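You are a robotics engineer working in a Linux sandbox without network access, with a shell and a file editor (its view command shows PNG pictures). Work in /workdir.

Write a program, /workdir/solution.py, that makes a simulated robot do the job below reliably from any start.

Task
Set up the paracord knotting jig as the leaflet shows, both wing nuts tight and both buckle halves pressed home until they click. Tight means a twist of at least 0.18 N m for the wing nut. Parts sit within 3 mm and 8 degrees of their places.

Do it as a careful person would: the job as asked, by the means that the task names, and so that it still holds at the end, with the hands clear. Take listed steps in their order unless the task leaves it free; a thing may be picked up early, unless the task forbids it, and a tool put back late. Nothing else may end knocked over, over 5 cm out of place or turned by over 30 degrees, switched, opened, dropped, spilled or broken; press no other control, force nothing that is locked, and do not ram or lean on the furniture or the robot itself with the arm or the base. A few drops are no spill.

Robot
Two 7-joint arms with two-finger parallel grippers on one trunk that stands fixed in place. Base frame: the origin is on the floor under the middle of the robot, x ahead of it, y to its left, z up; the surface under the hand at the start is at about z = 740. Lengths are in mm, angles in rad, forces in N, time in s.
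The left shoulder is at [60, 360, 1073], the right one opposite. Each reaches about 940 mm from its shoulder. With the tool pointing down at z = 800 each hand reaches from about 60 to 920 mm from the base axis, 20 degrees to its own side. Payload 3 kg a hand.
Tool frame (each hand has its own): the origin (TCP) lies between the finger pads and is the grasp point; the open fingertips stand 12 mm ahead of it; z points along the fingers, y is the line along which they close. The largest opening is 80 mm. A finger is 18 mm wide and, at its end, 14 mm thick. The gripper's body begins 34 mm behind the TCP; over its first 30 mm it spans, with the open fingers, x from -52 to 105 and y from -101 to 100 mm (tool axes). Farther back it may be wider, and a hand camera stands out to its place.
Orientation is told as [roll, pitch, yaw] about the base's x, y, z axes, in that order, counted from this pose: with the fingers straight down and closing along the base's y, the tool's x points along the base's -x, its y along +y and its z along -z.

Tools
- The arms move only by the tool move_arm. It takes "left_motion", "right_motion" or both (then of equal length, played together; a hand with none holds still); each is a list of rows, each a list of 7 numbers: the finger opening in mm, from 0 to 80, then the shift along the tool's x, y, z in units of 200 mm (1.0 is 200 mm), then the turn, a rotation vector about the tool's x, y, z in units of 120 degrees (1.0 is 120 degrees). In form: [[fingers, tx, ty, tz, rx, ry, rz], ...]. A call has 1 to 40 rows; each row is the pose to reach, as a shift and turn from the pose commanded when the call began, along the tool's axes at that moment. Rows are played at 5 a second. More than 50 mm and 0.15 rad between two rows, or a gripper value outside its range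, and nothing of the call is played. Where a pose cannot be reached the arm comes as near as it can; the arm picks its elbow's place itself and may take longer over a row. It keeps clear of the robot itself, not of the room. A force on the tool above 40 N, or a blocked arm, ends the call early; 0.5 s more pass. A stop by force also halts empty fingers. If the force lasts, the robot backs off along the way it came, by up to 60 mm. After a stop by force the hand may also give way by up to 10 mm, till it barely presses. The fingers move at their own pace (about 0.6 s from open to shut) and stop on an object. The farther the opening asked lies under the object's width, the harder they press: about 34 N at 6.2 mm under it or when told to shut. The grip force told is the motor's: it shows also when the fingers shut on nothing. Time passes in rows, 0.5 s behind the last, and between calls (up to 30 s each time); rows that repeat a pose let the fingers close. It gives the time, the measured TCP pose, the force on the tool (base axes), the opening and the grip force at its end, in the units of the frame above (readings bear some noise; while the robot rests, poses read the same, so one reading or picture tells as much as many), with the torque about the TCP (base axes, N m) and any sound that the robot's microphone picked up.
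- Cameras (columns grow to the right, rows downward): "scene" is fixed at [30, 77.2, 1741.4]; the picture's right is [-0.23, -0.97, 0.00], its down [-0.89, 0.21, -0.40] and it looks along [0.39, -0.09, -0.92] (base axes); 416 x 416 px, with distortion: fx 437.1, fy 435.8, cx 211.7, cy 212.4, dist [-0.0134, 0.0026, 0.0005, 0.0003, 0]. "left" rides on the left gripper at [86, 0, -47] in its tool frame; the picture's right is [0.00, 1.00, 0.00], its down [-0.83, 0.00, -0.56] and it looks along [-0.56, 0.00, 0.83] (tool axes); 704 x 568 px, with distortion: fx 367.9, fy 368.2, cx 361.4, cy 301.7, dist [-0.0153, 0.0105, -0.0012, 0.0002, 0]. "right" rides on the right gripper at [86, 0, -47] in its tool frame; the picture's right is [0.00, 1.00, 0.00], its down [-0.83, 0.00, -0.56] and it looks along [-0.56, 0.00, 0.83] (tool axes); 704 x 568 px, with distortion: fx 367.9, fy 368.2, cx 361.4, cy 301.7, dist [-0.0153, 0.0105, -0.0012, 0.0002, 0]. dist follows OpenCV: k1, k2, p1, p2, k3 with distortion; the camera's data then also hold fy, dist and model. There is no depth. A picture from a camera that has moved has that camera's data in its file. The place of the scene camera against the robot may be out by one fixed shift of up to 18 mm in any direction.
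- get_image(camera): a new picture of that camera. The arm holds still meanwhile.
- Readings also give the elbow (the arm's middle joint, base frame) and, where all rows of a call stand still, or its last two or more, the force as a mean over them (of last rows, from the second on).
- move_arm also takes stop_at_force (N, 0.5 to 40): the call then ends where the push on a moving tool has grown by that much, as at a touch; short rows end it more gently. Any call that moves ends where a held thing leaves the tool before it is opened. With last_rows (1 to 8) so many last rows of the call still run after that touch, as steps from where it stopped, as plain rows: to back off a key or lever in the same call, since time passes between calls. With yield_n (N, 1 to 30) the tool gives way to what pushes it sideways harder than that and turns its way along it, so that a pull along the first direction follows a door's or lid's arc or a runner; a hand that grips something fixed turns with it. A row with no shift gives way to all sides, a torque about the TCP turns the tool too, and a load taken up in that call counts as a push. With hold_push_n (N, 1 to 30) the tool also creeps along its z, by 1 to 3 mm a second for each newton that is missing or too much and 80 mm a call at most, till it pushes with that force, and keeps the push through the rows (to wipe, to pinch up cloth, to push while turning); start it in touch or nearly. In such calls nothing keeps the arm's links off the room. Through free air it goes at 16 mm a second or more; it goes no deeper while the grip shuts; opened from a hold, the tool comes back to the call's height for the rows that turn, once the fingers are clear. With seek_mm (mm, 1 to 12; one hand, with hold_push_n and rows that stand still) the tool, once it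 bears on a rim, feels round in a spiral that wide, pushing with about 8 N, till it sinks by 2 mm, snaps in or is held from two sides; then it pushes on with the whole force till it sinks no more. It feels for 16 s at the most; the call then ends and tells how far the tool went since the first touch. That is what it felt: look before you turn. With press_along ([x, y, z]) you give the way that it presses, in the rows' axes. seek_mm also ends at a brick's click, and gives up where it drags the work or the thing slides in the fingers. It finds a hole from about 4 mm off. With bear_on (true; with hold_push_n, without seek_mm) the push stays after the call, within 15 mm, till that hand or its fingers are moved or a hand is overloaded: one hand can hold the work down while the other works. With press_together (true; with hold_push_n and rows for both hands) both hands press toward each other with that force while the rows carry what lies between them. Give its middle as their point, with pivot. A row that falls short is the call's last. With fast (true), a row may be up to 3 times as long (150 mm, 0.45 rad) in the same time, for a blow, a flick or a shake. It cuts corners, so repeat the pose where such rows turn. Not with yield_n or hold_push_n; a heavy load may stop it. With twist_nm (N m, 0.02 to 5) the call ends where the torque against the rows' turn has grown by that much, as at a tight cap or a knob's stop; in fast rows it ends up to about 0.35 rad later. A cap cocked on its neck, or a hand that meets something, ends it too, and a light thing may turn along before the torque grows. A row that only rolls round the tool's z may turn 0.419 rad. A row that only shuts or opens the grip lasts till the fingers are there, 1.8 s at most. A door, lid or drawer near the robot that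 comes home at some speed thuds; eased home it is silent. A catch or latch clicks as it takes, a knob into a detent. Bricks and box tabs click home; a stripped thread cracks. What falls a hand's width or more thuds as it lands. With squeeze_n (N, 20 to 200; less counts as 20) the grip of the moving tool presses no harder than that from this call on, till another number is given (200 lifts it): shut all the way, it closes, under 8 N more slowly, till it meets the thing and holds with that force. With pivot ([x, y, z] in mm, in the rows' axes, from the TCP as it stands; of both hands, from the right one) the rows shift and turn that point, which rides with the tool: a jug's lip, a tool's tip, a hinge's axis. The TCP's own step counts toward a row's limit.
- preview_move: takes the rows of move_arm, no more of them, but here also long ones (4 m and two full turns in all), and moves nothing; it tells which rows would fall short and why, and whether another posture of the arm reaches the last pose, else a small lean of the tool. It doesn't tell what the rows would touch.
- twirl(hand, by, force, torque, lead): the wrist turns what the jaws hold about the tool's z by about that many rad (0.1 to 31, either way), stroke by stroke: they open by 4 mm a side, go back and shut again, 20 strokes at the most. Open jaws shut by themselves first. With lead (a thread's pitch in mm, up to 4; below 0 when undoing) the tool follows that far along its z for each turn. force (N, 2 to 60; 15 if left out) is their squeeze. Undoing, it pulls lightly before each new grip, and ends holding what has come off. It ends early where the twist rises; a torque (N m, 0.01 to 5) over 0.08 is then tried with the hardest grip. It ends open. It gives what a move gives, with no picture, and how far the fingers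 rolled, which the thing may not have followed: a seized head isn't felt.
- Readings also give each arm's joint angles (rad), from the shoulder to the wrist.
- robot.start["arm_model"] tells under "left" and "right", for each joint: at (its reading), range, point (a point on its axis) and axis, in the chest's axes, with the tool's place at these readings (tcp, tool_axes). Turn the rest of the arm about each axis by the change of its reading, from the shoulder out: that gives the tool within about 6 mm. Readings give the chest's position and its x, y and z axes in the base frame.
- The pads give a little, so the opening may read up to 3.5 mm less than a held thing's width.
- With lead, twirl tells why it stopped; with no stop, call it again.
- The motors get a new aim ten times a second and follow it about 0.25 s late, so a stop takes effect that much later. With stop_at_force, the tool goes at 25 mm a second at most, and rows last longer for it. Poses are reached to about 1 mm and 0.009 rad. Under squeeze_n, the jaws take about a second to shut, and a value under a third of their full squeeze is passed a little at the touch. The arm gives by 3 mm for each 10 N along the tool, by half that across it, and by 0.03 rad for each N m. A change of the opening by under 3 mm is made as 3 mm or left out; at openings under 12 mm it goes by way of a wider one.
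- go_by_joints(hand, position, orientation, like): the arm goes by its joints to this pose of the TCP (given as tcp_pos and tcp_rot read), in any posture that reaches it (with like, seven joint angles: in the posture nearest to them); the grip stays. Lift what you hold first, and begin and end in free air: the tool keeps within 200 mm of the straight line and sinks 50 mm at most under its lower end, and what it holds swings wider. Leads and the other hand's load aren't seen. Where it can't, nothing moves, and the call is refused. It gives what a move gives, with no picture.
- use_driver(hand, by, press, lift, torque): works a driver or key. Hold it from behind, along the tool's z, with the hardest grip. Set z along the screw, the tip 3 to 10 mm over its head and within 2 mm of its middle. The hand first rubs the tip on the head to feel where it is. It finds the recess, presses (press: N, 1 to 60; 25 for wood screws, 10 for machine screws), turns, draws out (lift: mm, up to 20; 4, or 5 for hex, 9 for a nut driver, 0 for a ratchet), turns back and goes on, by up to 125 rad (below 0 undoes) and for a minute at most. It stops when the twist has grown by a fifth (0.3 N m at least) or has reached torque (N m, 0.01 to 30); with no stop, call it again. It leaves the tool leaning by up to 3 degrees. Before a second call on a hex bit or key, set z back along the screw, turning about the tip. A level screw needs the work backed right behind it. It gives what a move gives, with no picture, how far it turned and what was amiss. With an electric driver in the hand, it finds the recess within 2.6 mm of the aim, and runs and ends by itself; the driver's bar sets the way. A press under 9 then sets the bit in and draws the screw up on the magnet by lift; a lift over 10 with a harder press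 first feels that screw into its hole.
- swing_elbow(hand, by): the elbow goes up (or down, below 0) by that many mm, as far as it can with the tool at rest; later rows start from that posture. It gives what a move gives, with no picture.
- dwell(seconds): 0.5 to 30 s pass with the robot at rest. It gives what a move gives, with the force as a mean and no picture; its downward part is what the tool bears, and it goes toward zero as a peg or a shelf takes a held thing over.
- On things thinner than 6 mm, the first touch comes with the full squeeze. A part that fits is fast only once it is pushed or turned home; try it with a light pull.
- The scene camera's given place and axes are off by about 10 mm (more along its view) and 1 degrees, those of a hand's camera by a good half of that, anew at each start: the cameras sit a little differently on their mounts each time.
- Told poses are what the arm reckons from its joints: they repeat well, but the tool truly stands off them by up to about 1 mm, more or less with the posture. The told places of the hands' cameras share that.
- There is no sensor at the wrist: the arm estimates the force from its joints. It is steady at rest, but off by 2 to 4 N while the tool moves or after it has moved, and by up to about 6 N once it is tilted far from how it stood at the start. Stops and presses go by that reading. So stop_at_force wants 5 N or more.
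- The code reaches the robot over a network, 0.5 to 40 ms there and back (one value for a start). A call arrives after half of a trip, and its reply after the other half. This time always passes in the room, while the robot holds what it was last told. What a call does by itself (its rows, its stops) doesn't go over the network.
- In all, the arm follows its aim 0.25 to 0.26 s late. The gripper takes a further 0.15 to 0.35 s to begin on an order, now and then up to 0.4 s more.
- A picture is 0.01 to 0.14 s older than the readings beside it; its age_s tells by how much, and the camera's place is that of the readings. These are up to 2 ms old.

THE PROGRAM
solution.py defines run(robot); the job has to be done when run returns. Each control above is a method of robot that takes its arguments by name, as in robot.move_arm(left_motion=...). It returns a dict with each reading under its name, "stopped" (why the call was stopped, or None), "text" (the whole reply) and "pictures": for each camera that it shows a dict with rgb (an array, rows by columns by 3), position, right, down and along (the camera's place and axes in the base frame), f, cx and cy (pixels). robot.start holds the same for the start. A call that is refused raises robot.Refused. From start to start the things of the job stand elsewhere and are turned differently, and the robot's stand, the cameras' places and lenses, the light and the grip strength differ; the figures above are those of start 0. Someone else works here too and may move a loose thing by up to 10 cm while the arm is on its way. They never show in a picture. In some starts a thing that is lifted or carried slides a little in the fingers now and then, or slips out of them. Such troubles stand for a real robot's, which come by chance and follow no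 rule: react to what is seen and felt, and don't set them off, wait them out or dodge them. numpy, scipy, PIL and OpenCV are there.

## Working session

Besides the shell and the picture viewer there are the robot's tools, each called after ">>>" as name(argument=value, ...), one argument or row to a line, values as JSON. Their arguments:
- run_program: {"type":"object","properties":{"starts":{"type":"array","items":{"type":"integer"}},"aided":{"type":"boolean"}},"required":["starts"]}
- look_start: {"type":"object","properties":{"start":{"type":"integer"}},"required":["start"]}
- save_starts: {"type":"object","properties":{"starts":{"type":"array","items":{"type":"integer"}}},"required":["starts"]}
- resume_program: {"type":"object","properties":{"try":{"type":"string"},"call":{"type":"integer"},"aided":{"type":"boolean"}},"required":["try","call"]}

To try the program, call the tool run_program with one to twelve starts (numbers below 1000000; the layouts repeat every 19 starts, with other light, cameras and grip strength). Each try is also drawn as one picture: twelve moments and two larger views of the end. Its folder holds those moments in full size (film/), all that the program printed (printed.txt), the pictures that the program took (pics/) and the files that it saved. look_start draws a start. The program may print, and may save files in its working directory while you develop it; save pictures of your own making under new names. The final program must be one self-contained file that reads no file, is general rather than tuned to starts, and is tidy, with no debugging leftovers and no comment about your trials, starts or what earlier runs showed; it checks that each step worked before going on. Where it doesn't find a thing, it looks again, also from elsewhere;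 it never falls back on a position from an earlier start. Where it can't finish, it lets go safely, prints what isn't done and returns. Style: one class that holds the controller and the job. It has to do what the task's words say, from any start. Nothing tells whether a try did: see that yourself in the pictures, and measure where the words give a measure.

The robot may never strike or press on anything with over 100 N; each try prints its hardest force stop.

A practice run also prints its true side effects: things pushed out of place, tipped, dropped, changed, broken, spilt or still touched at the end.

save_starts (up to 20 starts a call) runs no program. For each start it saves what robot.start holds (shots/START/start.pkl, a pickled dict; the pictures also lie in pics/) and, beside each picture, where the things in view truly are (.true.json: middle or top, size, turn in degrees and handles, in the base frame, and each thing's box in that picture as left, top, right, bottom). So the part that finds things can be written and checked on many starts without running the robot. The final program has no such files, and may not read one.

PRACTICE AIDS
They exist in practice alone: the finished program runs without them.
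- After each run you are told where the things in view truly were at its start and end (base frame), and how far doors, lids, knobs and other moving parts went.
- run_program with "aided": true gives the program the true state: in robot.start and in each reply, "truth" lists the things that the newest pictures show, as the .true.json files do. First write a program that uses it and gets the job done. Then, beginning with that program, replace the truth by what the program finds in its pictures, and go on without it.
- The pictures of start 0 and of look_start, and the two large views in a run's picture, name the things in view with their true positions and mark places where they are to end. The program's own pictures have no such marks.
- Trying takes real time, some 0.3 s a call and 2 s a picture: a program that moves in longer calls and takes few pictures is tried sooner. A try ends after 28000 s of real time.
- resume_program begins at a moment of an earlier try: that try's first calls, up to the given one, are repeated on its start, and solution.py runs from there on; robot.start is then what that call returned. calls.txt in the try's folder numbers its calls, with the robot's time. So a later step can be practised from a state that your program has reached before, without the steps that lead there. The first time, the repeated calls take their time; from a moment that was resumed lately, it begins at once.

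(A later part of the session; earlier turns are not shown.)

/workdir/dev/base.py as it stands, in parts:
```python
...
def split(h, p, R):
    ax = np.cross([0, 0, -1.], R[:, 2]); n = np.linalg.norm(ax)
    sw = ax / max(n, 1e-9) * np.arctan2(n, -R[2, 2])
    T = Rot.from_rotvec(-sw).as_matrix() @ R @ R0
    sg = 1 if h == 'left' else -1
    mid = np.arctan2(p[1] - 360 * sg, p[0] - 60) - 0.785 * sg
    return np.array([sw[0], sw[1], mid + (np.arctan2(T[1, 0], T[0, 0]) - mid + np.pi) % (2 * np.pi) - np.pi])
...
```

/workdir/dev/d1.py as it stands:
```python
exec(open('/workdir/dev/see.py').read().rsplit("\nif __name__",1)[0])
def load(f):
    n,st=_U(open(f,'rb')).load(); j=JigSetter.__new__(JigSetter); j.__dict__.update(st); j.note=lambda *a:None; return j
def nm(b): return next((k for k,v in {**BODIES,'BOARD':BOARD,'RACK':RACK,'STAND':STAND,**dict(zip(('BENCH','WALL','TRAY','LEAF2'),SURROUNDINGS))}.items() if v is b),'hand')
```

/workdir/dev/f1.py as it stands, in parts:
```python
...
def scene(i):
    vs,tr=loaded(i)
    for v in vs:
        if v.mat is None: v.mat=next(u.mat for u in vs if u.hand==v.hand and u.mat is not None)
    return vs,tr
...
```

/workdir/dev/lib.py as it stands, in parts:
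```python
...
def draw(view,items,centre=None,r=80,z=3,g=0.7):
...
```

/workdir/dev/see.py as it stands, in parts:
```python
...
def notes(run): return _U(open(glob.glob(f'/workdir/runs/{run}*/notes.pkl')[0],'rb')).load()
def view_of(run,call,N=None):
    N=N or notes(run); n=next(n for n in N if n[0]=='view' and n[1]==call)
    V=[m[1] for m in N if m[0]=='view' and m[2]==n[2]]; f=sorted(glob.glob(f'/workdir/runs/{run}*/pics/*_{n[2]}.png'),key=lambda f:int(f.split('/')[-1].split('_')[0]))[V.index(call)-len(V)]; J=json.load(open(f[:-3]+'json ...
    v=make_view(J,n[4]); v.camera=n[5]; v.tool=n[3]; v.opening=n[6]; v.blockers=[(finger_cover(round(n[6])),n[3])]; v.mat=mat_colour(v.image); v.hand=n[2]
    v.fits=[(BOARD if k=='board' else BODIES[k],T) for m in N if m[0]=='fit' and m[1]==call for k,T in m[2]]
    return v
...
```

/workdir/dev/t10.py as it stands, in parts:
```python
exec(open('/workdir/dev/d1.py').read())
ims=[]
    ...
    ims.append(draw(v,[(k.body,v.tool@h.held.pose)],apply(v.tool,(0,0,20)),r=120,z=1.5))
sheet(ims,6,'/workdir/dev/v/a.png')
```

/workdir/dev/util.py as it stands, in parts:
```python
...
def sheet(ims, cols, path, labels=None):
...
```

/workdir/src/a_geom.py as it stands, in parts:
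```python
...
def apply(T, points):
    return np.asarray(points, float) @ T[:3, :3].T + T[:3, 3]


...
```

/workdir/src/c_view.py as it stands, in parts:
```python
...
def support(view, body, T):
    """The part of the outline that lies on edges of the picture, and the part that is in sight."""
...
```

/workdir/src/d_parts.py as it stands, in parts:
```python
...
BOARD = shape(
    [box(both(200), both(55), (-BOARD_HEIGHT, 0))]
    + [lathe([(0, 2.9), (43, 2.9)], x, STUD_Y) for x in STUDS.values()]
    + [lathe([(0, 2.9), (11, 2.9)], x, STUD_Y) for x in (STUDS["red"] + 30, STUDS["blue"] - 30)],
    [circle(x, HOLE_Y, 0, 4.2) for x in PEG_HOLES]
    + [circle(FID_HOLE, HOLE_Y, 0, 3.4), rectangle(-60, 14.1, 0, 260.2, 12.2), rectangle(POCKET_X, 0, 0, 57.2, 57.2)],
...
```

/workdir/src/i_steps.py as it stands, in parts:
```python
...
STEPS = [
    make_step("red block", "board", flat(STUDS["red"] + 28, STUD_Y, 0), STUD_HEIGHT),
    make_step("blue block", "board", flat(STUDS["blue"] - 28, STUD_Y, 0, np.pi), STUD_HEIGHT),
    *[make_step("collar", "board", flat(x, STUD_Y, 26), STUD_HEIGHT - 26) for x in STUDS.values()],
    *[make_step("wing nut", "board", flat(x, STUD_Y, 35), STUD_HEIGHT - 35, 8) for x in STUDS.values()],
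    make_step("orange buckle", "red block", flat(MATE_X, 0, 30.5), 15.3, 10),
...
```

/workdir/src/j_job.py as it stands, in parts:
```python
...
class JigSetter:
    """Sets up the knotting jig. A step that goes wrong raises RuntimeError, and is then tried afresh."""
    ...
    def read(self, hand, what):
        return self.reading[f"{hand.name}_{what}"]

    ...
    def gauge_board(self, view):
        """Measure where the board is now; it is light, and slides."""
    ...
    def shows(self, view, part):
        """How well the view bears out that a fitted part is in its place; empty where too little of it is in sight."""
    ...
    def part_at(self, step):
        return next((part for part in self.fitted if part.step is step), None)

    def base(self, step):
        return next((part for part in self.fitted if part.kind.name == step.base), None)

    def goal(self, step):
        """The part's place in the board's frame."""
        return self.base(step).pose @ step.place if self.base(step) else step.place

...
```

>>> run_program(
  starts=[6,8,9,10,15,16],
)

```text
start 6: the program ran to its end; ended at 1651 s after 827 calls; force stops 0; side effects: none; picture: runs/033_start6/film.png
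truly, at the start (base frame, mm): jig board middle [710.0, 25.0, 772.0], turned -90.0 degrees; red end block middle [521.0, 215.0, 763.0], turned 176.0 degrees; nylon collar middle [844.0, 294.0, 744.0], turned 140.0 degrees; blue end block middle [565.0, -151.0, 764.0], turned -124.0 degrees; nylon collar middle [479.0, 4.0, 744.0], turned 88.0 degrees; rod block middle [542.0, -16.0, 758.0], turned -101.0 degrees; knotting rod middle [710.0, 349.0, 792.0], turned -90.0 degrees; cord peg middle [579.0, 50.0, 760.0], turned -61.0 degrees; knotting rod middle [710.0, 301.0, 792.0], turned -90.0 degrees; cord peg middle [535.0, 421.0, 760.0], turned -18.0 degrees; knotting rod middle [660.0, 349.0, 792.0], turned -90.0 degrees; cord peg middle [487.0, 126.0, 760.0], turned -140.0 degrees; knotting rod middle [660.0, 301.0, 792.0], turned -90.0 degrees; cord peg middle [579.0, 415.0, 760.0], turned -171.0 degrees; core ball middle [498.0, -235.0, 754.0], turned -138.0 degrees; rod spacer middle [591.0, 119.0, 745.0], turned -45.0 degrees
truly, at the end (base frame, mm): jig board middle [713.0, 23.0, 772.0], turned -90.0 degrees; red end block middle [691.0, 170.0, 783.0], turned -90.0 degrees; nylon collar middle [691.0, -50.0, 790.0], turned -161.0 degrees; blue end block middle [691.0, -22.0, 784.0], turned 90.0 degrees; nylon collar middle [690.0, 198.0, 790.0], turned 74.0 degrees; rod block middle [712.0, -127.0, 764.0], turned 0.0 degrees; knotting rod middle [727.0, -141.0, 809.0], turned -75.0 degrees; cord peg middle [751.0, 18.0, 766.0], turned -46.0 degrees; knotting rod middle [698.0, -112.0, 809.0], turned -91.0 degrees; cord peg middle [751.0, 128.0, 766.0], turned -17.0 degrees; knotting rod middle [727.0, -112.0, 809.0], turned -75.0 degrees; cord peg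 middle [751.0, 73.0, 766.0], turned -140.0 degrees; knotting rod middle [698.0, -141.0, 809.0], turned -60.0 degrees; cord peg middle [750.0, 183.0, 766.0], turned -96.0 degrees; core ball middle [712.0, -127.0, 795.0], turned -78.0 degrees; rod spacer middle [713.0, -126.0, 849.0], turned -90.0 degrees
Trouble: the left hand did not get there: stopped in row 1 (left hand): the held thing left the tool; the commanded pose is now th
Trouble: the left hand did not get there: stopped in row 1 (left hand): the held thing left the tool; the commanded pose is now th
Trouble: the right hand did not get there: stopped in row 1 (right hand): the held thing left the tool; the commanded pose is now 
827 calls 1651.3 s, fitted 20

start 8: the program ran to its end; ended at 1793 s after 890 calls; force stops 0; side effects: none; picture: runs/033_start8/film.png
truly, at the start (base frame, mm): jig board middle [510.0, 125.0, 772.0], turned -90.0 degrees; red end block middle [319.0, 73.0, 763.0], turned -101.0 degrees; nylon collar middle [362.0, 260.0, 744.0], turned 153.0 degrees; blue end block middle [305.0, -46.0, 764.0], turned 110.0 degrees; nylon collar middle [310.0, -264.0, 744.0], turned 126.0 degrees; rod block middle [378.0, 178.0, 758.0], turned -79.0 degrees; knotting rod middle [510.0, 449.0, 792.0], turned -90.0 degrees; cord peg middle [354.0, 348.0, 760.0], turned -6.0 degrees; knotting rod middle [510.0, 401.0, 792.0], turned -90.0 degrees; cord peg middle [484.0, 504.0, 760.0], turned -39.0 degrees; knotting rod middle [460.0, 449.0, 792.0], turned -90.0 degrees; cord peg middle [421.0, 334.0, 760.0], turned 145.0 degrees; knotting rod middle [460.0, 401.0, 792.0], turned -90.0 degrees; cord peg middle [410.0, 275.0, 760.0], turned -147.0 degrees; core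 ball middle [487.0, -108.0, 754.0], turned -173.0 degrees; rod spacer middle [402.0, 76.0, 745.0], turned 127.0 degrees
truly, at the end (base frame, mm): jig board middle [508.0, 123.0, 772.0], turned -90.0 degrees; red end block middle [486.0, 270.0, 783.0], turned -90.0 degrees; nylon collar middle [486.0, 51.0, 790.0], turned 107.0 degrees; blue end block middle [486.0, 79.0, 784.0], turned 90.0 degrees; nylon collar middle [486.0, 298.0, 790.0], turned 156.0 degrees; rod block middle [508.0, -26.0, 764.0], turned -179.0 degrees; knotting rod middle [493.0, -12.0, 809.0], turned -179.0 degrees; cord peg middle [546.0, 228.0, 766.0], turned 39.0 degrees; knotting rod middle [494.0, -41.0, 809.0], turned -59.0 degrees; cord peg middle [546.0, 118.0, 766.0], turned 51.0 degrees; knotting rod middle [523.0, -41.0, 809.0], turned -45.0 degrees; cord peg middle [546.0, 284.0, 766.0], turned 145.0 degrees; knotting rod middle [522.0, -12.0, 809.0], turned 135.0 degrees; cord peg middle [546.0, 174.0, 766.0], turned -132.0 degrees; core ball middle [508.0, -26.0, 795.0], turned 98.0 degrees; rod spacer middle [507.0, -26.0, 849.0], turned 91.0 degrees
Trouble: the left hand missed the wing nut
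Trouble: the right hand missed the wing nut
Trouble: the wing nut cannot be reached
Trouble: the wing nut cannot be reached
Trouble: the wing nut cannot be reached
Trouble: the fingers met something on the way to the purple buckle
890 calls 1792.6 s, fitted 20

start 9: the program ran to its end; ended at 1674 s after 823 calls; force stops 0; side effects: none; picture: runs/033_start9/film.png
truly, at the start (base frame, mm): jig board middle [510.0, 25.0, 772.0], turned -90.0 degrees; red end block middle [400.0, 194.0, 763.0], turned 81.0 degrees; nylon collar middle [314.0, 257.0, 744.0], turned -122.0 degrees; blue end block middle [305.0, -121.0, 764.0], turned -108.0 degrees; nylon collar middle [607.0, -265.0, 744.0], turned -83.0 degrees; rod block middle [356.0, 86.0, 758.0], turned -79.0 degrees; knotting rod middle [542.0, 351.0, 792.0], turned -86.0 degrees; cord peg middle [311.0, 329.0, 760.0], turned 54.0 degrees; knotting rod middle [545.0, 303.0, 792.0], turned -86.0 degrees; cord peg middle [288.0, 191.0, 760.0], turned -101.0 degrees; knotting rod middle [492.0, 347.0, 792.0], turned -86.0 degrees; cord peg middle [603.0, 324.0, 747.0], turned -82.0 degrees; knotting rod middle [495.0, 299.0, 792.0], turned -86.0 degrees; cord peg middle [575.0, 418.0, 760.0], turned 86.0 degrees; core ball middle [272.0, -292.0, 754.0], turned -116.0 degrees; rod spacer middle [313.0, 6.0, 745.0], turned 21.0 degrees
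truly, at the end (base frame, mm): jig board middle [508.0, 25.0, 772.0], turned -90.0 degrees; red end block middle [487.0, 171.0, 783.0], turned -90.0 degrees; nylon collar middle [487.0, 199.0, 790.0], turned 132.0 degrees; blue end block middle [486.0, -21.0, 784.0], turned 90.0 degrees; nylon collar middle [486.0, -48.0, 790.0], turned -20.0 degrees; rod block middle [507.0, -125.0, 764.0], turned -180.0 degrees; knotting rod middle [492.0, -111.0, 809.0], turned -176.0 degrees; cord peg middle [546.0, 130.0, 766.0], turned 56.0 degrees; knotting rod middle [493.0, -140.0, 809.0], turned -56.0 degrees; cord peg middle [546.0, 75.0, 766.0], turned 153.0 degrees; knotting rod middle [521.0, -111.0, 809.0], turned 143.0 degrees; cord peg middle [547.0, 185.0, 766.0], turned -147.0 degrees; knotting rod middle [521.0, -140.0, 809.0], turned -45.0 degrees; cord peg middle [546.0, 20.0, 766.0], turned 161.0 degrees; core ball middle [507.0, -125.0, 795.0], turned -111.0 degrees; rod spacer middle [507.0, -125.0, 849.0], turned -90.0 degrees
Trouble: the fingers met something on the way to the blue block
Trouble: the right hand did not get there: stopped in row 16 (right hand): the held thing left the tool; the commanded pose is now
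Trouble: the right hand did not get there: stopped in row 2 (right hand): the held thing left the tool; the commanded pose is now 
823 calls 1673.6 s, fitted 20

start 10: the program ran to its end; ended at 1517 s after 766 calls; force stops 0; side effects: none; picture: runs/033_start10/film.png
truly, at the start (base frame, mm): jig board middle [610.0, 25.0, 772.0], turned -90.0 degrees; red end block middle [446.0, 239.0, 763.0], turned -95.0 degrees; nylon collar middle [412.0, 4.0, 744.0], turned -63.0 degrees; blue end block middle [420.0, -118.0, 764.0], turned -91.0 degrees; nylon collar middle [445.0, -201.0, 744.0], turned 127.0 degrees; rod block middle [462.0, 70.0, 758.0], turned 2.0 degrees; knotting rod middle [617.0, 382.0, 792.0], turned -96.0 degrees; cord peg middle [503.0, 138.0, 760.0], turned 49.0 degrees; knotting rod middle [612.0, 334.0, 792.0], turned -96.0 degrees; cord peg middle [438.0, 148.0, 760.0], turned 25.0 degrees; knotting rod middle [567.0, 387.0, 792.0], turned -96.0 degrees; cord peg middle [504.0, 277.0, 760.0], turned 75.0 degrees; knotting rod middle [563.0, 339.0, 792.0], turned -96.0 degrees; cord peg middle [631.0, 270.0, 760.0], turned -67.0 degrees; core ball middle [599.0, -388.0, 754.0], turned -65.0 degrees; rod spacer middle [496.0, -3.0, 745.0], turned -83.0 degrees
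truly, at the end (base frame, mm): jig board middle [611.0, 23.0, 772.0], turned -89.0 degrees; red end block middle [586.0, 170.0, 783.0], turned -88.0 degrees; nylon collar middle [585.0, 198.0, 790.0], turned 43.0 degrees; blue end block middle [590.0, -22.0, 784.0], turned 91.0 degrees; nylon collar middle [591.0, -50.0, 790.0], turned 68.0 degrees; rod block middle [614.0, -127.0, 764.0], turned 1.0 degrees; knotting rod middle [629.0, -142.0, 809.0], turned 175.0 degrees; cord peg middle [645.0, 184.0, 766.0], turned 53.0 degrees; knotting rod middle [628.0, -112.0, 809.0], turned -66.0 degrees; cord peg middle [649.0, 19.0, 766.0], turned 27.0 degrees; knotting rod middle [599.0, -113.0, 809.0], turned -49.0 degrees; cord peg middle [647.0, 129.0, 766.0], turned 166.0 degrees; knotting rod middle [600.0, -142.0, 809.0], turned 130.0 degrees; cord peg middle [648.0, 74.0, 766.0], turned 24.0 degrees; core ball middle [614.0, -127.0, 795.0], turned -78.0 degrees; rod spacer middle [614.0, -127.0, 849.0], turned -88.0 degrees
Trouble: the board is not where it was
766 calls 1516.8 s, fitted 20

start 15: the program ran to its end; ended at 1594 s after 805 calls; force stops 0; side effects: none; picture: runs/033_start15/film.png
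truly, at the start (base frame, mm): jig board middle [496.0, 89.0, 772.0], turned 94.0 degrees; red end block middle [313.0, 169.0, 763.0], turned 64.0 degrees; nylon collar middle [574.0, 509.0, 744.0], turned -80.0 degrees; blue end block middle [338.0, -9.0, 764.0], turned -84.0 degrees; nylon collar middle [339.0, 90.0, 744.0], turned -146.0 degrees; rod block middle [376.0, 266.0, 758.0], turned -101.0 degrees; knotting rod middle [539.0, 449.0, 792.0], turned -90.0 degrees; cord peg middle [335.0, 425.0, 760.0], turned 106.0 degrees; knotting rod middle [540.0, 401.0, 792.0], turned -90.0 degrees; cord peg middle [296.0, 485.0, 760.0], turned 131.0 degrees; knotting rod middle [489.0, 449.0, 792.0], turned -90.0 degrees; cord peg middle [724.0, 413.0, 760.0], turned 81.0 degrees; knotting rod middle [490.0, 401.0, 792.0], turned -90.0 degrees; cord peg middle [374.0, 329.0, 760.0], turned 161.0 degrees; core ball middle [442.0, -218.0, 774.0], turned 17.0 degrees; rod spacer middle [304.0, 347.0, 745.0], turned 157.0 degrees
truly, at the end (base frame, mm): jig board middle [493.0, 81.0, 772.0], turned 94.0 degrees; red end block middle [525.0, -65.0, 783.0], turned 95.0 degrees; nylon collar middle [511.0, 155.0, 790.0], turned 29.0 degrees; blue end block middle [512.0, 128.0, 784.0], turned -86.0 degrees; nylon collar middle [527.0, -93.0, 790.0], turned -142.0 degrees; rod block middle [484.0, 231.0, 764.0], turned -86.0 degrees; knotting rod middle [468.0, 245.0, 809.0], turned -175.0 degrees; cord peg middle [459.0, 29.0, 766.0], turned 19.0 degrees; knotting rod middle [471.0, 216.0, 809.0], turned -56.0 degrees; cord peg middle [466.0, -82.0, 766.0], turned -75.0 degrees; knotting rod middle [500.0, 218.0, 809.0], turned -41.0 degrees; cord peg middle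 [462.0, -26.0, 766.0], turned -122.0 degrees; knotting rod middle [497.0, 247.0, 809.0], turned -55.0 degrees; cord peg middle [455.0, 83.0, 766.0], turned 175.0 degrees; core ball middle [484.0, 231.0, 795.0], turned -23.0 degrees; rod spacer middle [484.0, 231.0, 849.0], turned -176.0 degrees
Trouble: the rod does not sit in the left hand
Trouble: the peg cannot be reached
805 calls 1594.2 s, fitted 20

start 16: the program ran to its end; ended at 1656 s after 887 calls; force stops 0; side effects: none; picture: runs/033_start16/film.png
truly, at the start (base frame, mm): jig board middle [710.0, 25.0, 772.0], turned -90.0 degrees; red end block middle [511.0, 131.0, 763.0], turned 119.0 degrees; nylon collar middle [595.0, -63.0, 744.0], turned -174.0 degrees; blue end block middle [519.0, -91.0, 764.0], turned 104.0 degrees; nylon collar middle [485.0, -223.0, 744.0], turned -72.0 degrees; rod block middle [597.0, 186.0, 758.0], turned -83.0 degrees; knotting rod middle [704.0, 323.0, 792.0], turned -91.0 degrees; cord peg middle [522.0, 30.0, 760.0], turned -81.0 degrees; knotting rod middle [703.0, 275.0, 792.0], turned -91.0 degrees; cord peg middle [824.0, 280.0, 760.0], turned -93.0 degrees; knotting rod middle [654.0, 324.0, 792.0], turned -91.0 degrees; cord peg middle [665.0, 385.0, 760.0], turned 55.0 degrees; knotting rod middle [653.0, 276.0, 792.0], turned -91.0 degrees; cord peg middle [510.0, 383.0, 760.0], turned -59.0 degrees; core ball middle [615.0, -249.0, 774.0], turned 96.0 degrees; rod spacer middle [578.0, 22.0, 745.0], turned -103.0 degrees
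truly, at the end (base frame, mm): jig board middle [712.0, 22.0, 772.0], turned -89.0 degrees; red end block middle [687.0, 168.0, 783.0], turned -89.0 degrees; nylon collar middle [686.0, 196.0, 790.0], turned 129.0 degrees; blue end block middle [691.0, -24.0, 784.0], turned 91.0 degrees; nylon collar middle [692.0, -52.0, 790.0], turned -85.0 degrees; rod block middle [715.0, -129.0, 764.0], turned 1.0 degrees; knotting rod middle [730.0, -143.0, 809.0], turned -76.0 degrees; cord peg middle [750.0, 17.0, 766.0], turned -80.0 degrees; knotting rod middle [700.0, -115.0, 809.0], turned -106.0 degrees; cord peg middle [746.0, 183.0, 766.0], turned -78.0 degrees; knotting rod middle [730.0, -114.0, 809.0], turned -75.0 degrees; knotting rod middle [701.0, -143.0, 809.0], turned -163.0 degrees; cord peg middle [747.0, 127.0, 766.0], turned -29.0 degrees; core ball middle [715.0, -129.0, 795.0], turned 98.0 degrees; rod spacer middle [715.0, -128.0, 849.0], turned -89.0 degrees; lacing fid middle [750.0, -38.0, 785.0], turned 59.0 degrees
Trouble: the right hand did not get there: stopped in row 30 (right hand): the held thing left the tool; the commanded pose is now
Trouble: the fid was not found
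Trouble: the fid was not found
Trouble: the fid was not found
Trouble: the fid was not found
Trouble: the fid cannot be reached
Trouble: the fid cannot be reached
Trouble: the fid cannot be reached
Not done: fid
887 calls 1656.5 s, fitted 19
```

```bash
cd /workdir
cat > dev/tr.sh <<'E'
#!/bin/bash
# tr.sh run [before] [after]
for r in runs/$1*; do grep -q ^Trouble $r/log.txt && echo "## $r"; grep -v "torque grew\|twist False\| shows \|heard: thud" $r/log.txt | grep -B${2:-2} -A${3:-0} "^Trouble" | sed 's/stopped in row/row/; s/; the commanded.*//; s/the force on the tool changed by as much as was asked/FORCE/; s/  */ /g; s/\[ /[/g; s/the .* hand did not get there: //' | grep -v "^--" | cut -c1-130; done
E
chmod +x dev/tr.sh; dev/tr.sh 033_start8 3; dev/tr.sh 033_start10 5;  dev/tr.sh 033_start15 3 2; dev/tr.sh 033_start9 2 2| head -6; dev/tr.sh 032_start4 3; dev/tr.sh 032_start5 3; dev/tr.sh 032_start0 3 | head -22
```

```text
## runs/033_start8
 125 218.0 plan wing nut [291. 192. 747.] left cost 7.30 lean 0.18 yaw -2.78
 128 225.8 confirm 0.45 [-0.04 -1. ] True
 131 231.6 width 27.0 35.4 [309.5 198.6 755.5]
Trouble: the left hand missed the wing nut
 292 607.0 == 5 wing nut
 292 607.0 plan wing nut [328. 108. 747.] right cost 6.28 lean -0.52 yaw 2.74
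 301 624.7 width 15.2 12.6 [331.4 113.9 756.9]
Trouble: the right hand missed the wing nut
 326 661.3 stock [509. 125.] 2 rod71 spa69 bal50 ora75 pur68 peg71 peg62 peg59 peg59 fid84 rod70 rod67 rod63 rod63 win63 MISSING [
 326 661.3 == 5 wing nut
Trouble: the wing nut cannot be reached
 351 724.5 stock [509. 124.] 2 rod74 spa68 bal64 ora74 pur69 peg62 peg62 peg61 peg58 fid80 rod68 rod65 rod58 rod58 win61 MISSING [
 351 724.5 == 5 wing nut
Trouble: the wing nut cannot be reached
 376 785.3 stock [509. 124.] 2 rod80 spa75 bal68 pur67 peg68 peg64 peg63 peg58 fid84 rod70 rod69 rod64 rod63 win61 ora74 MISSING [
 376 785.3 == 5 wing nut
Trouble: the wing nut cannot be reached
 542 1179.0 unload -0.15 [2.6, 0.4, 1.9]
 546 1182.3 == 7 purple buckle
 546 1182.3 plan purple buckle [563. -292. 745.] right cost 2.41 lean 0.00 yaw 0.45
Trouble: the fingers met something on the way to the purple buckle
## runs/033_start10
 671 1303.8 load 0.72 [-0.8 0.01 1.63] [0. -0.3 -0. ] 1.6
 671 1303.8 board 0.42 [-0.22 0.62 0. ] [0. 0. 0.]
 671 1303.8 board 0.42 [-0.22 0.62 0. ] [0. 0. 0.]
 671 1303.8 board 0.42 [-0.22 0.64 0. ] [0. 0. 0.]
 671 1303.8 board 0.41 [-0.22 0.61 0. ] [0. 0. 0.]
Trouble: the board is not where it was
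## runs/033_start15
 543 1091.1 == 13 rod
 543 1091.1 plan rod [490. 400. 745.] left cost 2.58 lean 0.00 yaw -0.00
 553 1110.2 width 4.6 10 [490.1 401.4 847.3]
Trouble: the rod does not sit in the left hand
 584 1158.9 stock [494. 80.] 2 spa72 peg63 peg62 peg59 peg59 fid84 rod65 MISSING []
 584 1158.9 == 13 rod
 710 1415.9 load 0.64 [-0.72 -0.07 -0.18] [0.3 -0.4 0.1] 0.5
 714 1423.2 lower 0.37 [0.35 -0.64 -0.31]
 718 1426.4 == 18 peg
Trouble: the peg cannot be reached
 743 1468.7 stock [493. 81.] 2 peg57 fid86 MISSING []
 743 1468.7 == 18 peg
## runs/033_start9
 65 124.3 plan blue block [305. -121. 740.] left cost 0.94 lean 0.00 yaw -1.89
 79 151.9 plan blue block [400. -5. 740.] right cost 3.54 lean 0.00 yaw 0.00
Trouble: the fingers met something on the way to the blue block
 112 202.8 stock [510. 25.] 2 blu73 rod82 spa61 bal64 col77 col74 ora70 pur64 peg66 peg65 peg64 peg60 fid83 rod75 rod74 rod66 rod6
 112 202.8 == 1 blue block
## runs/032_start4
 146 263.9 plan wing nut [410. -175. 740.] left cost 4.90 lean 0.00 yaw -1.57
 151 274.9 confirm 0.47 [2.32 -1.83] True
 155 281.9 width 7.0 15.5 [413.1 -177.6 754.1]
Trouble: the left hand missed the wing nut
## runs/032_start5
 254 496.8 == 5 wing nut
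 254 496.8 plan wing nut [398. -23. 747.] left cost 4.05 lean -0.18 yaw -0.47
 261 508.4 width 26.4 35.4 [385.9 -16.9 754.3]
Trouble: the left hand missed the wing nut
## runs/032_start0
 85 151.6 == 2 collar
 85 151.6 plan collar [332. 57. 740.] left cost 3.20 lean 0.00 yaw -0.26
 94 169.9 width 13.1 22 [331.7 57.6 753.6]
Trouble: the left hand missed the collar
 422 875.2 unload -0.02 [-1.6, 1.1, 1.3]
 426 878.3 == 7 purple buckle
 426 878.3 plan purple buckle [668. -257. 745.] right cost 9.46 lean -0.18 yaw -1.42
Trouble: no clear way for the right hand
 [442 move_arm] row 9 (right hand): the held thing left the tool
Trouble: row 9 (right hand): the held thing left the tool
 527 1091.0 board 0.42 [-1.94 -1.85 0. ] [0. 0. 0.1]
 527 1091.0 board 0.41 [-1.39 0.45 0. ] [0. 0. -0.7]
 527 1091.0 board 0.44 [-1.94 -1.25 0. ] [0. 0. 0.2]
Trouble: the board is not where it was
 [734 move_arm] the left tool went since the first touch: [-0.6, -1.5, -0.4]
 734 1464.8 feel 17.63 [3.75 -0.5 -17.63]
 738 1467.3 load 0.38 [-0.21 -0.17 -1.06] [0.1 0.1 0. ] 0.3
Trouble: row 5 (left hand): FORCE
Trouble: row 9 (left hand): FORCE
Trouble: row 8 (left hand): FORCE
Trouble: row 8 (left hand): FORCE
```

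```bash
cd /workdir && export OMP_NUM_THREADS=1 OPENBLAS_NUM_THREADS=1 && grep -h " plan " runs/033_start8/log.txt | sed -n '5,20p' | grep "wing\|purple" | cut -c1-90; grep -h " plan blue" runs/033_start9/log.txt | cut -c1-90;  grep -h " plan wing" runs/032_start[45]/log.txt | cut -c1-90; cat > dev/jt.py <<'E'
"""jt.py run from to hand: poses, joints, forces"""
exec(open('/workdir/dev/d1.py').read())
J=next(n for n in notes(sys.argv[1]) if n[0]=='joints')[2]; h='lr'.index(sys.argv[4])
for n,r in J:
    if int(sys.argv[2])<=n<=int(sys.argv[3]): print(n,*r[h][:2],*([r[h][2]] if len(sys.argv)>5 else []),r[h][3])
E
python dev/jt.py 033_start9 83 88 r; python dev/jt.py 033_start8 552 556 r;  cat > dev/pics.py <<'E'
"""pics.py run:call[:depth,radius] ... nearest view at or before the call"""
exec(open('/workdir/dev/d1.py').read())
ims=[]
for a in sys.argv[1:]:
    run,c,*z=a.split(':'); N=notes(run); c=max(n[1] for n in N if n[0]=='view' and n[1]<=int(c)); v=view_of(run,c,N)
    d,r=map(float,z[0].split(',')) if z else (0,0)
    im=draw(v,v.fits,apply(v.tool,(0,0,d)),r=r,z=200/r) if z else cv2.resize(draw(v,v.fits,None,z=1),(496,400)); im=np.ascontiguousarray(im)
    cv2.putText(im,f'{run} {c}',(3,14),0,0.5,(255,255,0)); ims.append(im)
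sheet(ims,min(len(ims),4),'/workdir/dev/v/a.png')
E
python dev/pics.py 033_start8:131:75,110 033_start8:301:75,110 032_start5:261:75,110 032_start4:155:75,110 033_start9:88 033_start8:556 033_start10:671 032_start0:527
```

```text
 125  218.0 plan wing nut [291. 192. 747.] left cost 7.30 lean 0.18 yaw -2.78
 156  271.2 plan wing nut [431. 517. 747.] left cost 4.13 lean 0.00 yaw -1.18
 171  332.1 plan wing nut [384. -16. 747.] left cost 5.83 lean -0.60 yaw -2.09
 174  337.8 plan wing nut [380. -15. 747.] left cost 3.49 lean 0.00 yaw -0.49
 187  362.8 plan wing nut [388. -20. 747.] left cost 4.40 lean 0.50 yaw 0.52
 202  391.4 plan wing nut [379. -25. 740.] left cost 5.10 lean 0.00 yaw -1.05
 292  607.0 plan wing nut [328. 108. 747.] right cost 6.28 lean -0.52 yaw 2.74
 401  848.9 plan wing nut [328. 110. 747.] right cost 8.00 lean 0.18 yaw 4.04
 414  906.5 plan wing nut [379. -25. 740.] left cost 2.49 lean 0.00 yaw -0.52
 546 1182.3 plan purple buckle [ 563. -292.  745.] right cost 2.41 lean 0.00 yaw 0.45
 577 1231.9 plan purple buckle [ 563. -291.  745.] right cost 1.80 lean 0.00 yaw 2.01
 590 1275.5 plan purple buckle [370. -40. 745.] right cost 2.58 lean 0.00 yaw 1.05
  65  124.3 plan blue block [ 305. -121.  740.] left cost 0.94 lean 0.00 yaw -1.89
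  79  151.9 plan blue block [400.  -5. 740.] right cost 3.54 lean 0.00 yaw 0.00
 112  202.8 plan blue block [401.  -5. 740.] left cost 3.95 lean 0.00 yaw -3.14
 131  239.3 plan wing nut [451.  60. 747.] right cost 8.13 lean 0.18 yaw 0.93
 146  263.9 plan wing nut [ 410. -175.  740.] left cost 4.90 lean 0.00 yaw -1.57
 180  319.5 plan wing nut [ 460. -142.  740.] left cost 6.11 lean 0.00 yaw -1.79
 271  563.3 plan wing nut [446. 365. 747.] left cost 3.56 lean 0.00 yaw -1.30
 285  594.9 plan wing nut [435.  51. 747.] right cost 6.79 lean 0.18 yaw 1.05
 290  605.7 plan wing nut [433.  54. 747.] left cost 4.50 lean 0.00 yaw -0.49
 305  640.6 plan wing nut [ 415. -149.  747.] left cost 5.58 lean -0.78 yaw -2.09
 319  667.1 plan wing nut [ 410. -157.  740.] right cost 2.84 lean 0.00 yaw 2.09
 142  250.7 plan wing nut [457. 399. 747.] left cost 7.04 lean 0.50 yaw -0.80
 159  283.1 plan wing nut [ 377. -107.  740.] left cost 5.06 lean 0.00 yaw -0.52
 254  496.8 plan wing nut [398. -23. 747.] left cost 4.05 lean -0.18 yaw -0.47
 286  546.8 plan wing nut [ 353. -100.  747.] right cost 3.59 lean 0.00 yaw 0.09
 299  599.1 plan wing nut [386. -87. 747.] left cost 5.16 lean 0.50 yaw -0.00
 316  634.4 plan wing nut [376. -47. 740.] right cost 2.85 lean 0.00 yaw -0.52
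83 [376.2, -5.2, 832.9] [0.0, -0.002, -0.002] [-1.5, 0.9, 0.3]
85 [378.2, -5.4, 793.2] [0.0, -0.002, 0.0] [-0.1, 1.2, -2.3]
86 [378.0, -5.4, 792.0] [0.0, -0.002, -0.002] [-0.2, 0.6, -2.4]
87 [377.6, -5.3, 763.8] [0.0, -0.002, -0.002] [0.0, 0.2, -0.2]
88 [377.7, -5.3, 763.8] [0.0, -0.002, -0.002] [0.0, 0.2, -0.1]
552 [565.0, -290.7, 756.1] [-0.007, -0.005, 0.44] [0.8, 1.0, 1.1]
553 [565.0, -290.7, 756.2] [-0.007, -0.007, 0.44] [0.8, 0.9, 1.1]
554 [565.0, -290.7, 756.2] [-0.007, -0.007, 0.44] [0.6, 0.9, 1.1]
555 [564.3, -290.7, 805.5] [-0.003, -0.007, 0.44] [0.7, -0.2, 0.6]
556 [321.7, -499.8, 1050.0] [0.002, 0.004, -0.003] [1.3, 0.9, 1.2]
```

View /workdir/dev/v/a.png

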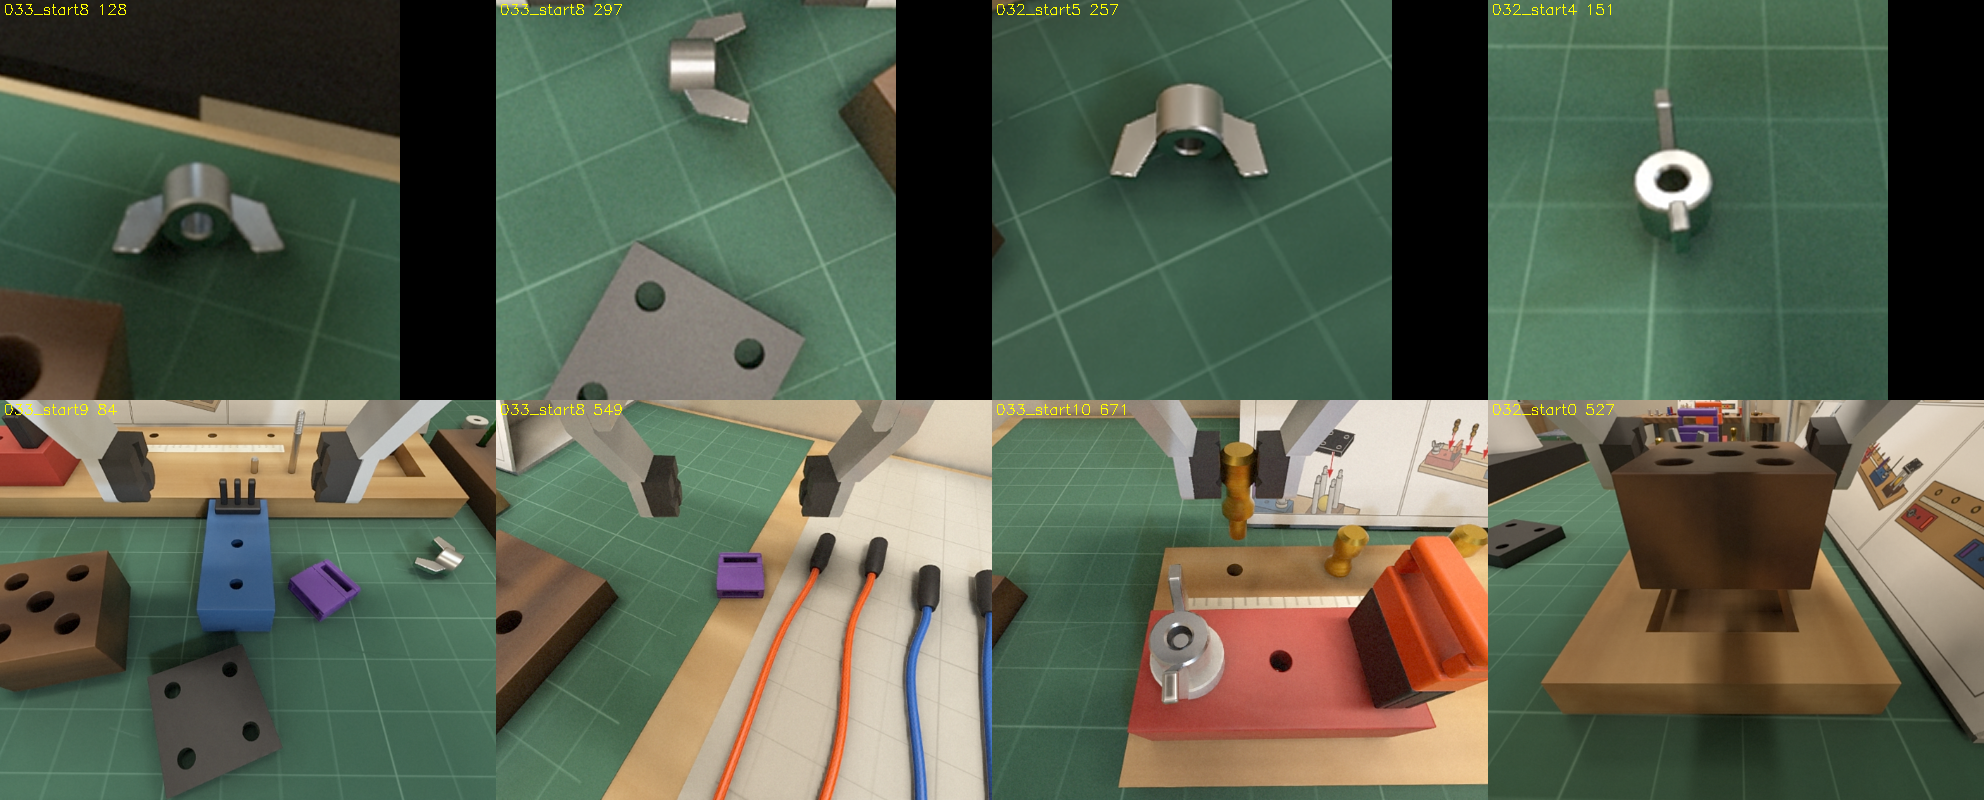

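```bash
cd /workdir && export OMP_NUM_THREADS=1 OPENBLAS_NUM_THREADS=1 && cat > dev/s1.py <<'E'
exec(open('/workdir/dev/d1.py').read())
from collections import defaultdict
R=defaultdict(lambda:defaultdict(list))
for run in sys.argv[1:]:
    N=notes(run); F=[n for n in N if n[0]=='fitted']
    for _,c,calls,board,fit in F:
        j=JigSetter.__new__(JigSetter); j.note=lambda *a:None; j.scene=Record(board=board); j.fitted=[Record(kind=s.kind,pose=T,step=s) for s,T in fit]
        vs=[view_of(run,c,N) for c in calls]
        def sc(p):
            out=[]
            for v in vs:
                if len(calls)>1: j.gauge_board(v) if support(v,BOARD,j.scene.board)[0]>0.3 else 0
                out+=j.shows(v,p)
            return max(out,default=-1)
        try:
          if len(calls)>1:
            for p in j.fitted: R[p.kind.name]['end'].append(sc(p))
          else:
            R[j.fitted[-1].kind.name]['in'].append(sc(j.fitted[-1]))
            for s in [s for s in STEPS if not j.part_at(s) and (s.base=='board' or j.base(s))][:4]:
                x=sc(Record(kind=s.kind,pose=j.goal(s)))
                if x>=0: R[s.kind.name]['out'].append(x)
        except RuntimeError: pass
for k,d in R.items(): print(f'{k:14}',*[f"{t} n={len(d[t])} {np.round(np.percentile(d[t],[0,10,50] if t!='out' else [50,90,100]),2)}" for t in ('in','end','out') if d[t]])
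E
python dev/s1.py 032_start2 032_start4 032_start5 032_start7 033_start6 > /tmp/s1a & python dev/s1.py 033_start8 033_start9 033_start10 033_start15 033_start16 > /tmp/s1b; wait; cat /tmp/s1a /tmp/s1b
```

```text
red block      in n=5 [0.38 0.43 0.74] end n=5 [0.75 0.78 0.87]
collar         in n=10 [0.26 0.74 0.92] end n=10 [0.74 0.82 0.85] out n=14 [0.14 0.22 0.27]
wing nut       in n=10 [0.23 0.23 0.31] end n=10 [0.29 0.33 0.39] out n=23 [0.16 0.23 0.32]
blue block     in n=5 [0.73 0.74 0.78] end n=5 [0.77 0.81 0.88]
purple buckle  in n=5 [0.56 0.57 0.59] end n=5 [0.56 0.59 0.65] out n=19 [0.23 0.27 0.36]
orange buckle  in n=5 [0.67 0.67 0.68] end n=5 [0.61 0.64 0.7 ] out n=8 [0.3  0.37 0.43]
rod block      in n=5 [0.75 0.77 0.8 ] end n=5 [0.73 0.76 0.84] out n=13 [0.12 0.22 0.25]
peg            in n=20 [0.5  0.54 0.58] end n=20 [0.61 0.67 0.71] out n=69 [0.15 0.21 0.26]
ball           in n=5 [0.74 0.76 0.83] end n=5 [0.78 0.78 0.84] out n=5 [0.21 0.26 0.27]
rod            in n=20 [0.48 0.54 0.65] end n=20 [-1.   -1.    0.68] out n=65 [0.16 0.25 0.3 ]
spacer         in n=5 [0.73 0.77 0.83] end n=5 [0.63 0.7  0.84] out n=20 [0.15 0.21 0.24]
fid            in n=5 [0.61 0.65 0.74] end n=5 [0.77 0.8  0.84] out n=10 [0.12 0.13 0.14]
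red block      in n=5 [0.76 0.77 0.8 ] end n=4 [0.82 0.83 0.87]
collar         in n=10 [0.85 0.87 0.93] end n=8 [0.76 0.81 0.87] out n=11 [0.09 0.1  0.14]
wing nut       in n=10 [0.24 0.26 0.29] end n=8 [0.34 0.36 0.43] out n=21 [0.12 0.21 0.22]
blue block     in n=5 [0.73 0.73 0.76] end n=4 [0.8  0.81 0.86] out n=1 [0.04 0.04 0.04]
purple buckle  in n=5 [0.52 0.53 0.56] end n=4 [0.61 0.62 0.65] out n=18 [0.23 0.33 0.36]
orange buckle  in n=5 [0.21 0.4  0.68] end n=4 [0.72 0.72 0.74] out n=9 [0.25 0.32 0.34]
rod block      in n=5 [0.79 0.8  0.82] end n=4 [0.7  0.74 0.83] out n=11 [0.12 0.2  0.21]
peg            in n=20 [0.49 0.52 0.61] end n=16 [0.69 0.7  0.74] out n=69 [0.12 0.21 0.24]
ball           in n=5 [0.74 0.76 0.81] end n=4 [0.85 0.86 0.87] out n=5 [0.15 0.2  0.21]
rod            in n=20 [0.49 0.56 0.65] end n=16 [-1.   -1.    0.76] out n=65 [0.14 0.21 0.37]
spacer         in n=5 [0.7  0.72 0.83] end n=4 [0.7  0.73 0.83] out n=20 [0.16 0.24 0.29]
fid            in n=4 [0.2  0.2  0.48] end n=4 [0.32 0.41 0.7 ] out n=10 [0.14 0.17 0.22]
```

```bash
cd /workdir; ls; wc -l src/*.py
```

```text
dev
pics
runs
shots
solution.py
src
start0
   67 src/a_geom.py
   67 src/b_shape.py
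  160 src/c_view.py
  112 src/d_parts.py
   69 src/e_hand.py
   35 src/f_colour.py
  180 src/g_find.py
  104 src/h_space.py
  106 src/i_steps.py
  749 src/j_job.py
 1649 total
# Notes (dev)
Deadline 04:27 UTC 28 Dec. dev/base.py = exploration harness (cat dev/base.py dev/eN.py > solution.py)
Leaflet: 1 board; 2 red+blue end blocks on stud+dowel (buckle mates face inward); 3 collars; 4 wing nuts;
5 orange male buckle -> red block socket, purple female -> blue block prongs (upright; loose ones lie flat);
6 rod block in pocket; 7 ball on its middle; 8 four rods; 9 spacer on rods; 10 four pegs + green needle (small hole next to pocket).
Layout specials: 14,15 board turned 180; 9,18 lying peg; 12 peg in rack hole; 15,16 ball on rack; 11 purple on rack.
Board identical in all layouts (checked to 0.1mm). calibrate() in src/e_hand.py works on all 38 hands with 3 views (yaw 0, .8 + pitch .55; fingers OPEN); dev/cal19.pkl; loaded(i) gives calibrated views.
```

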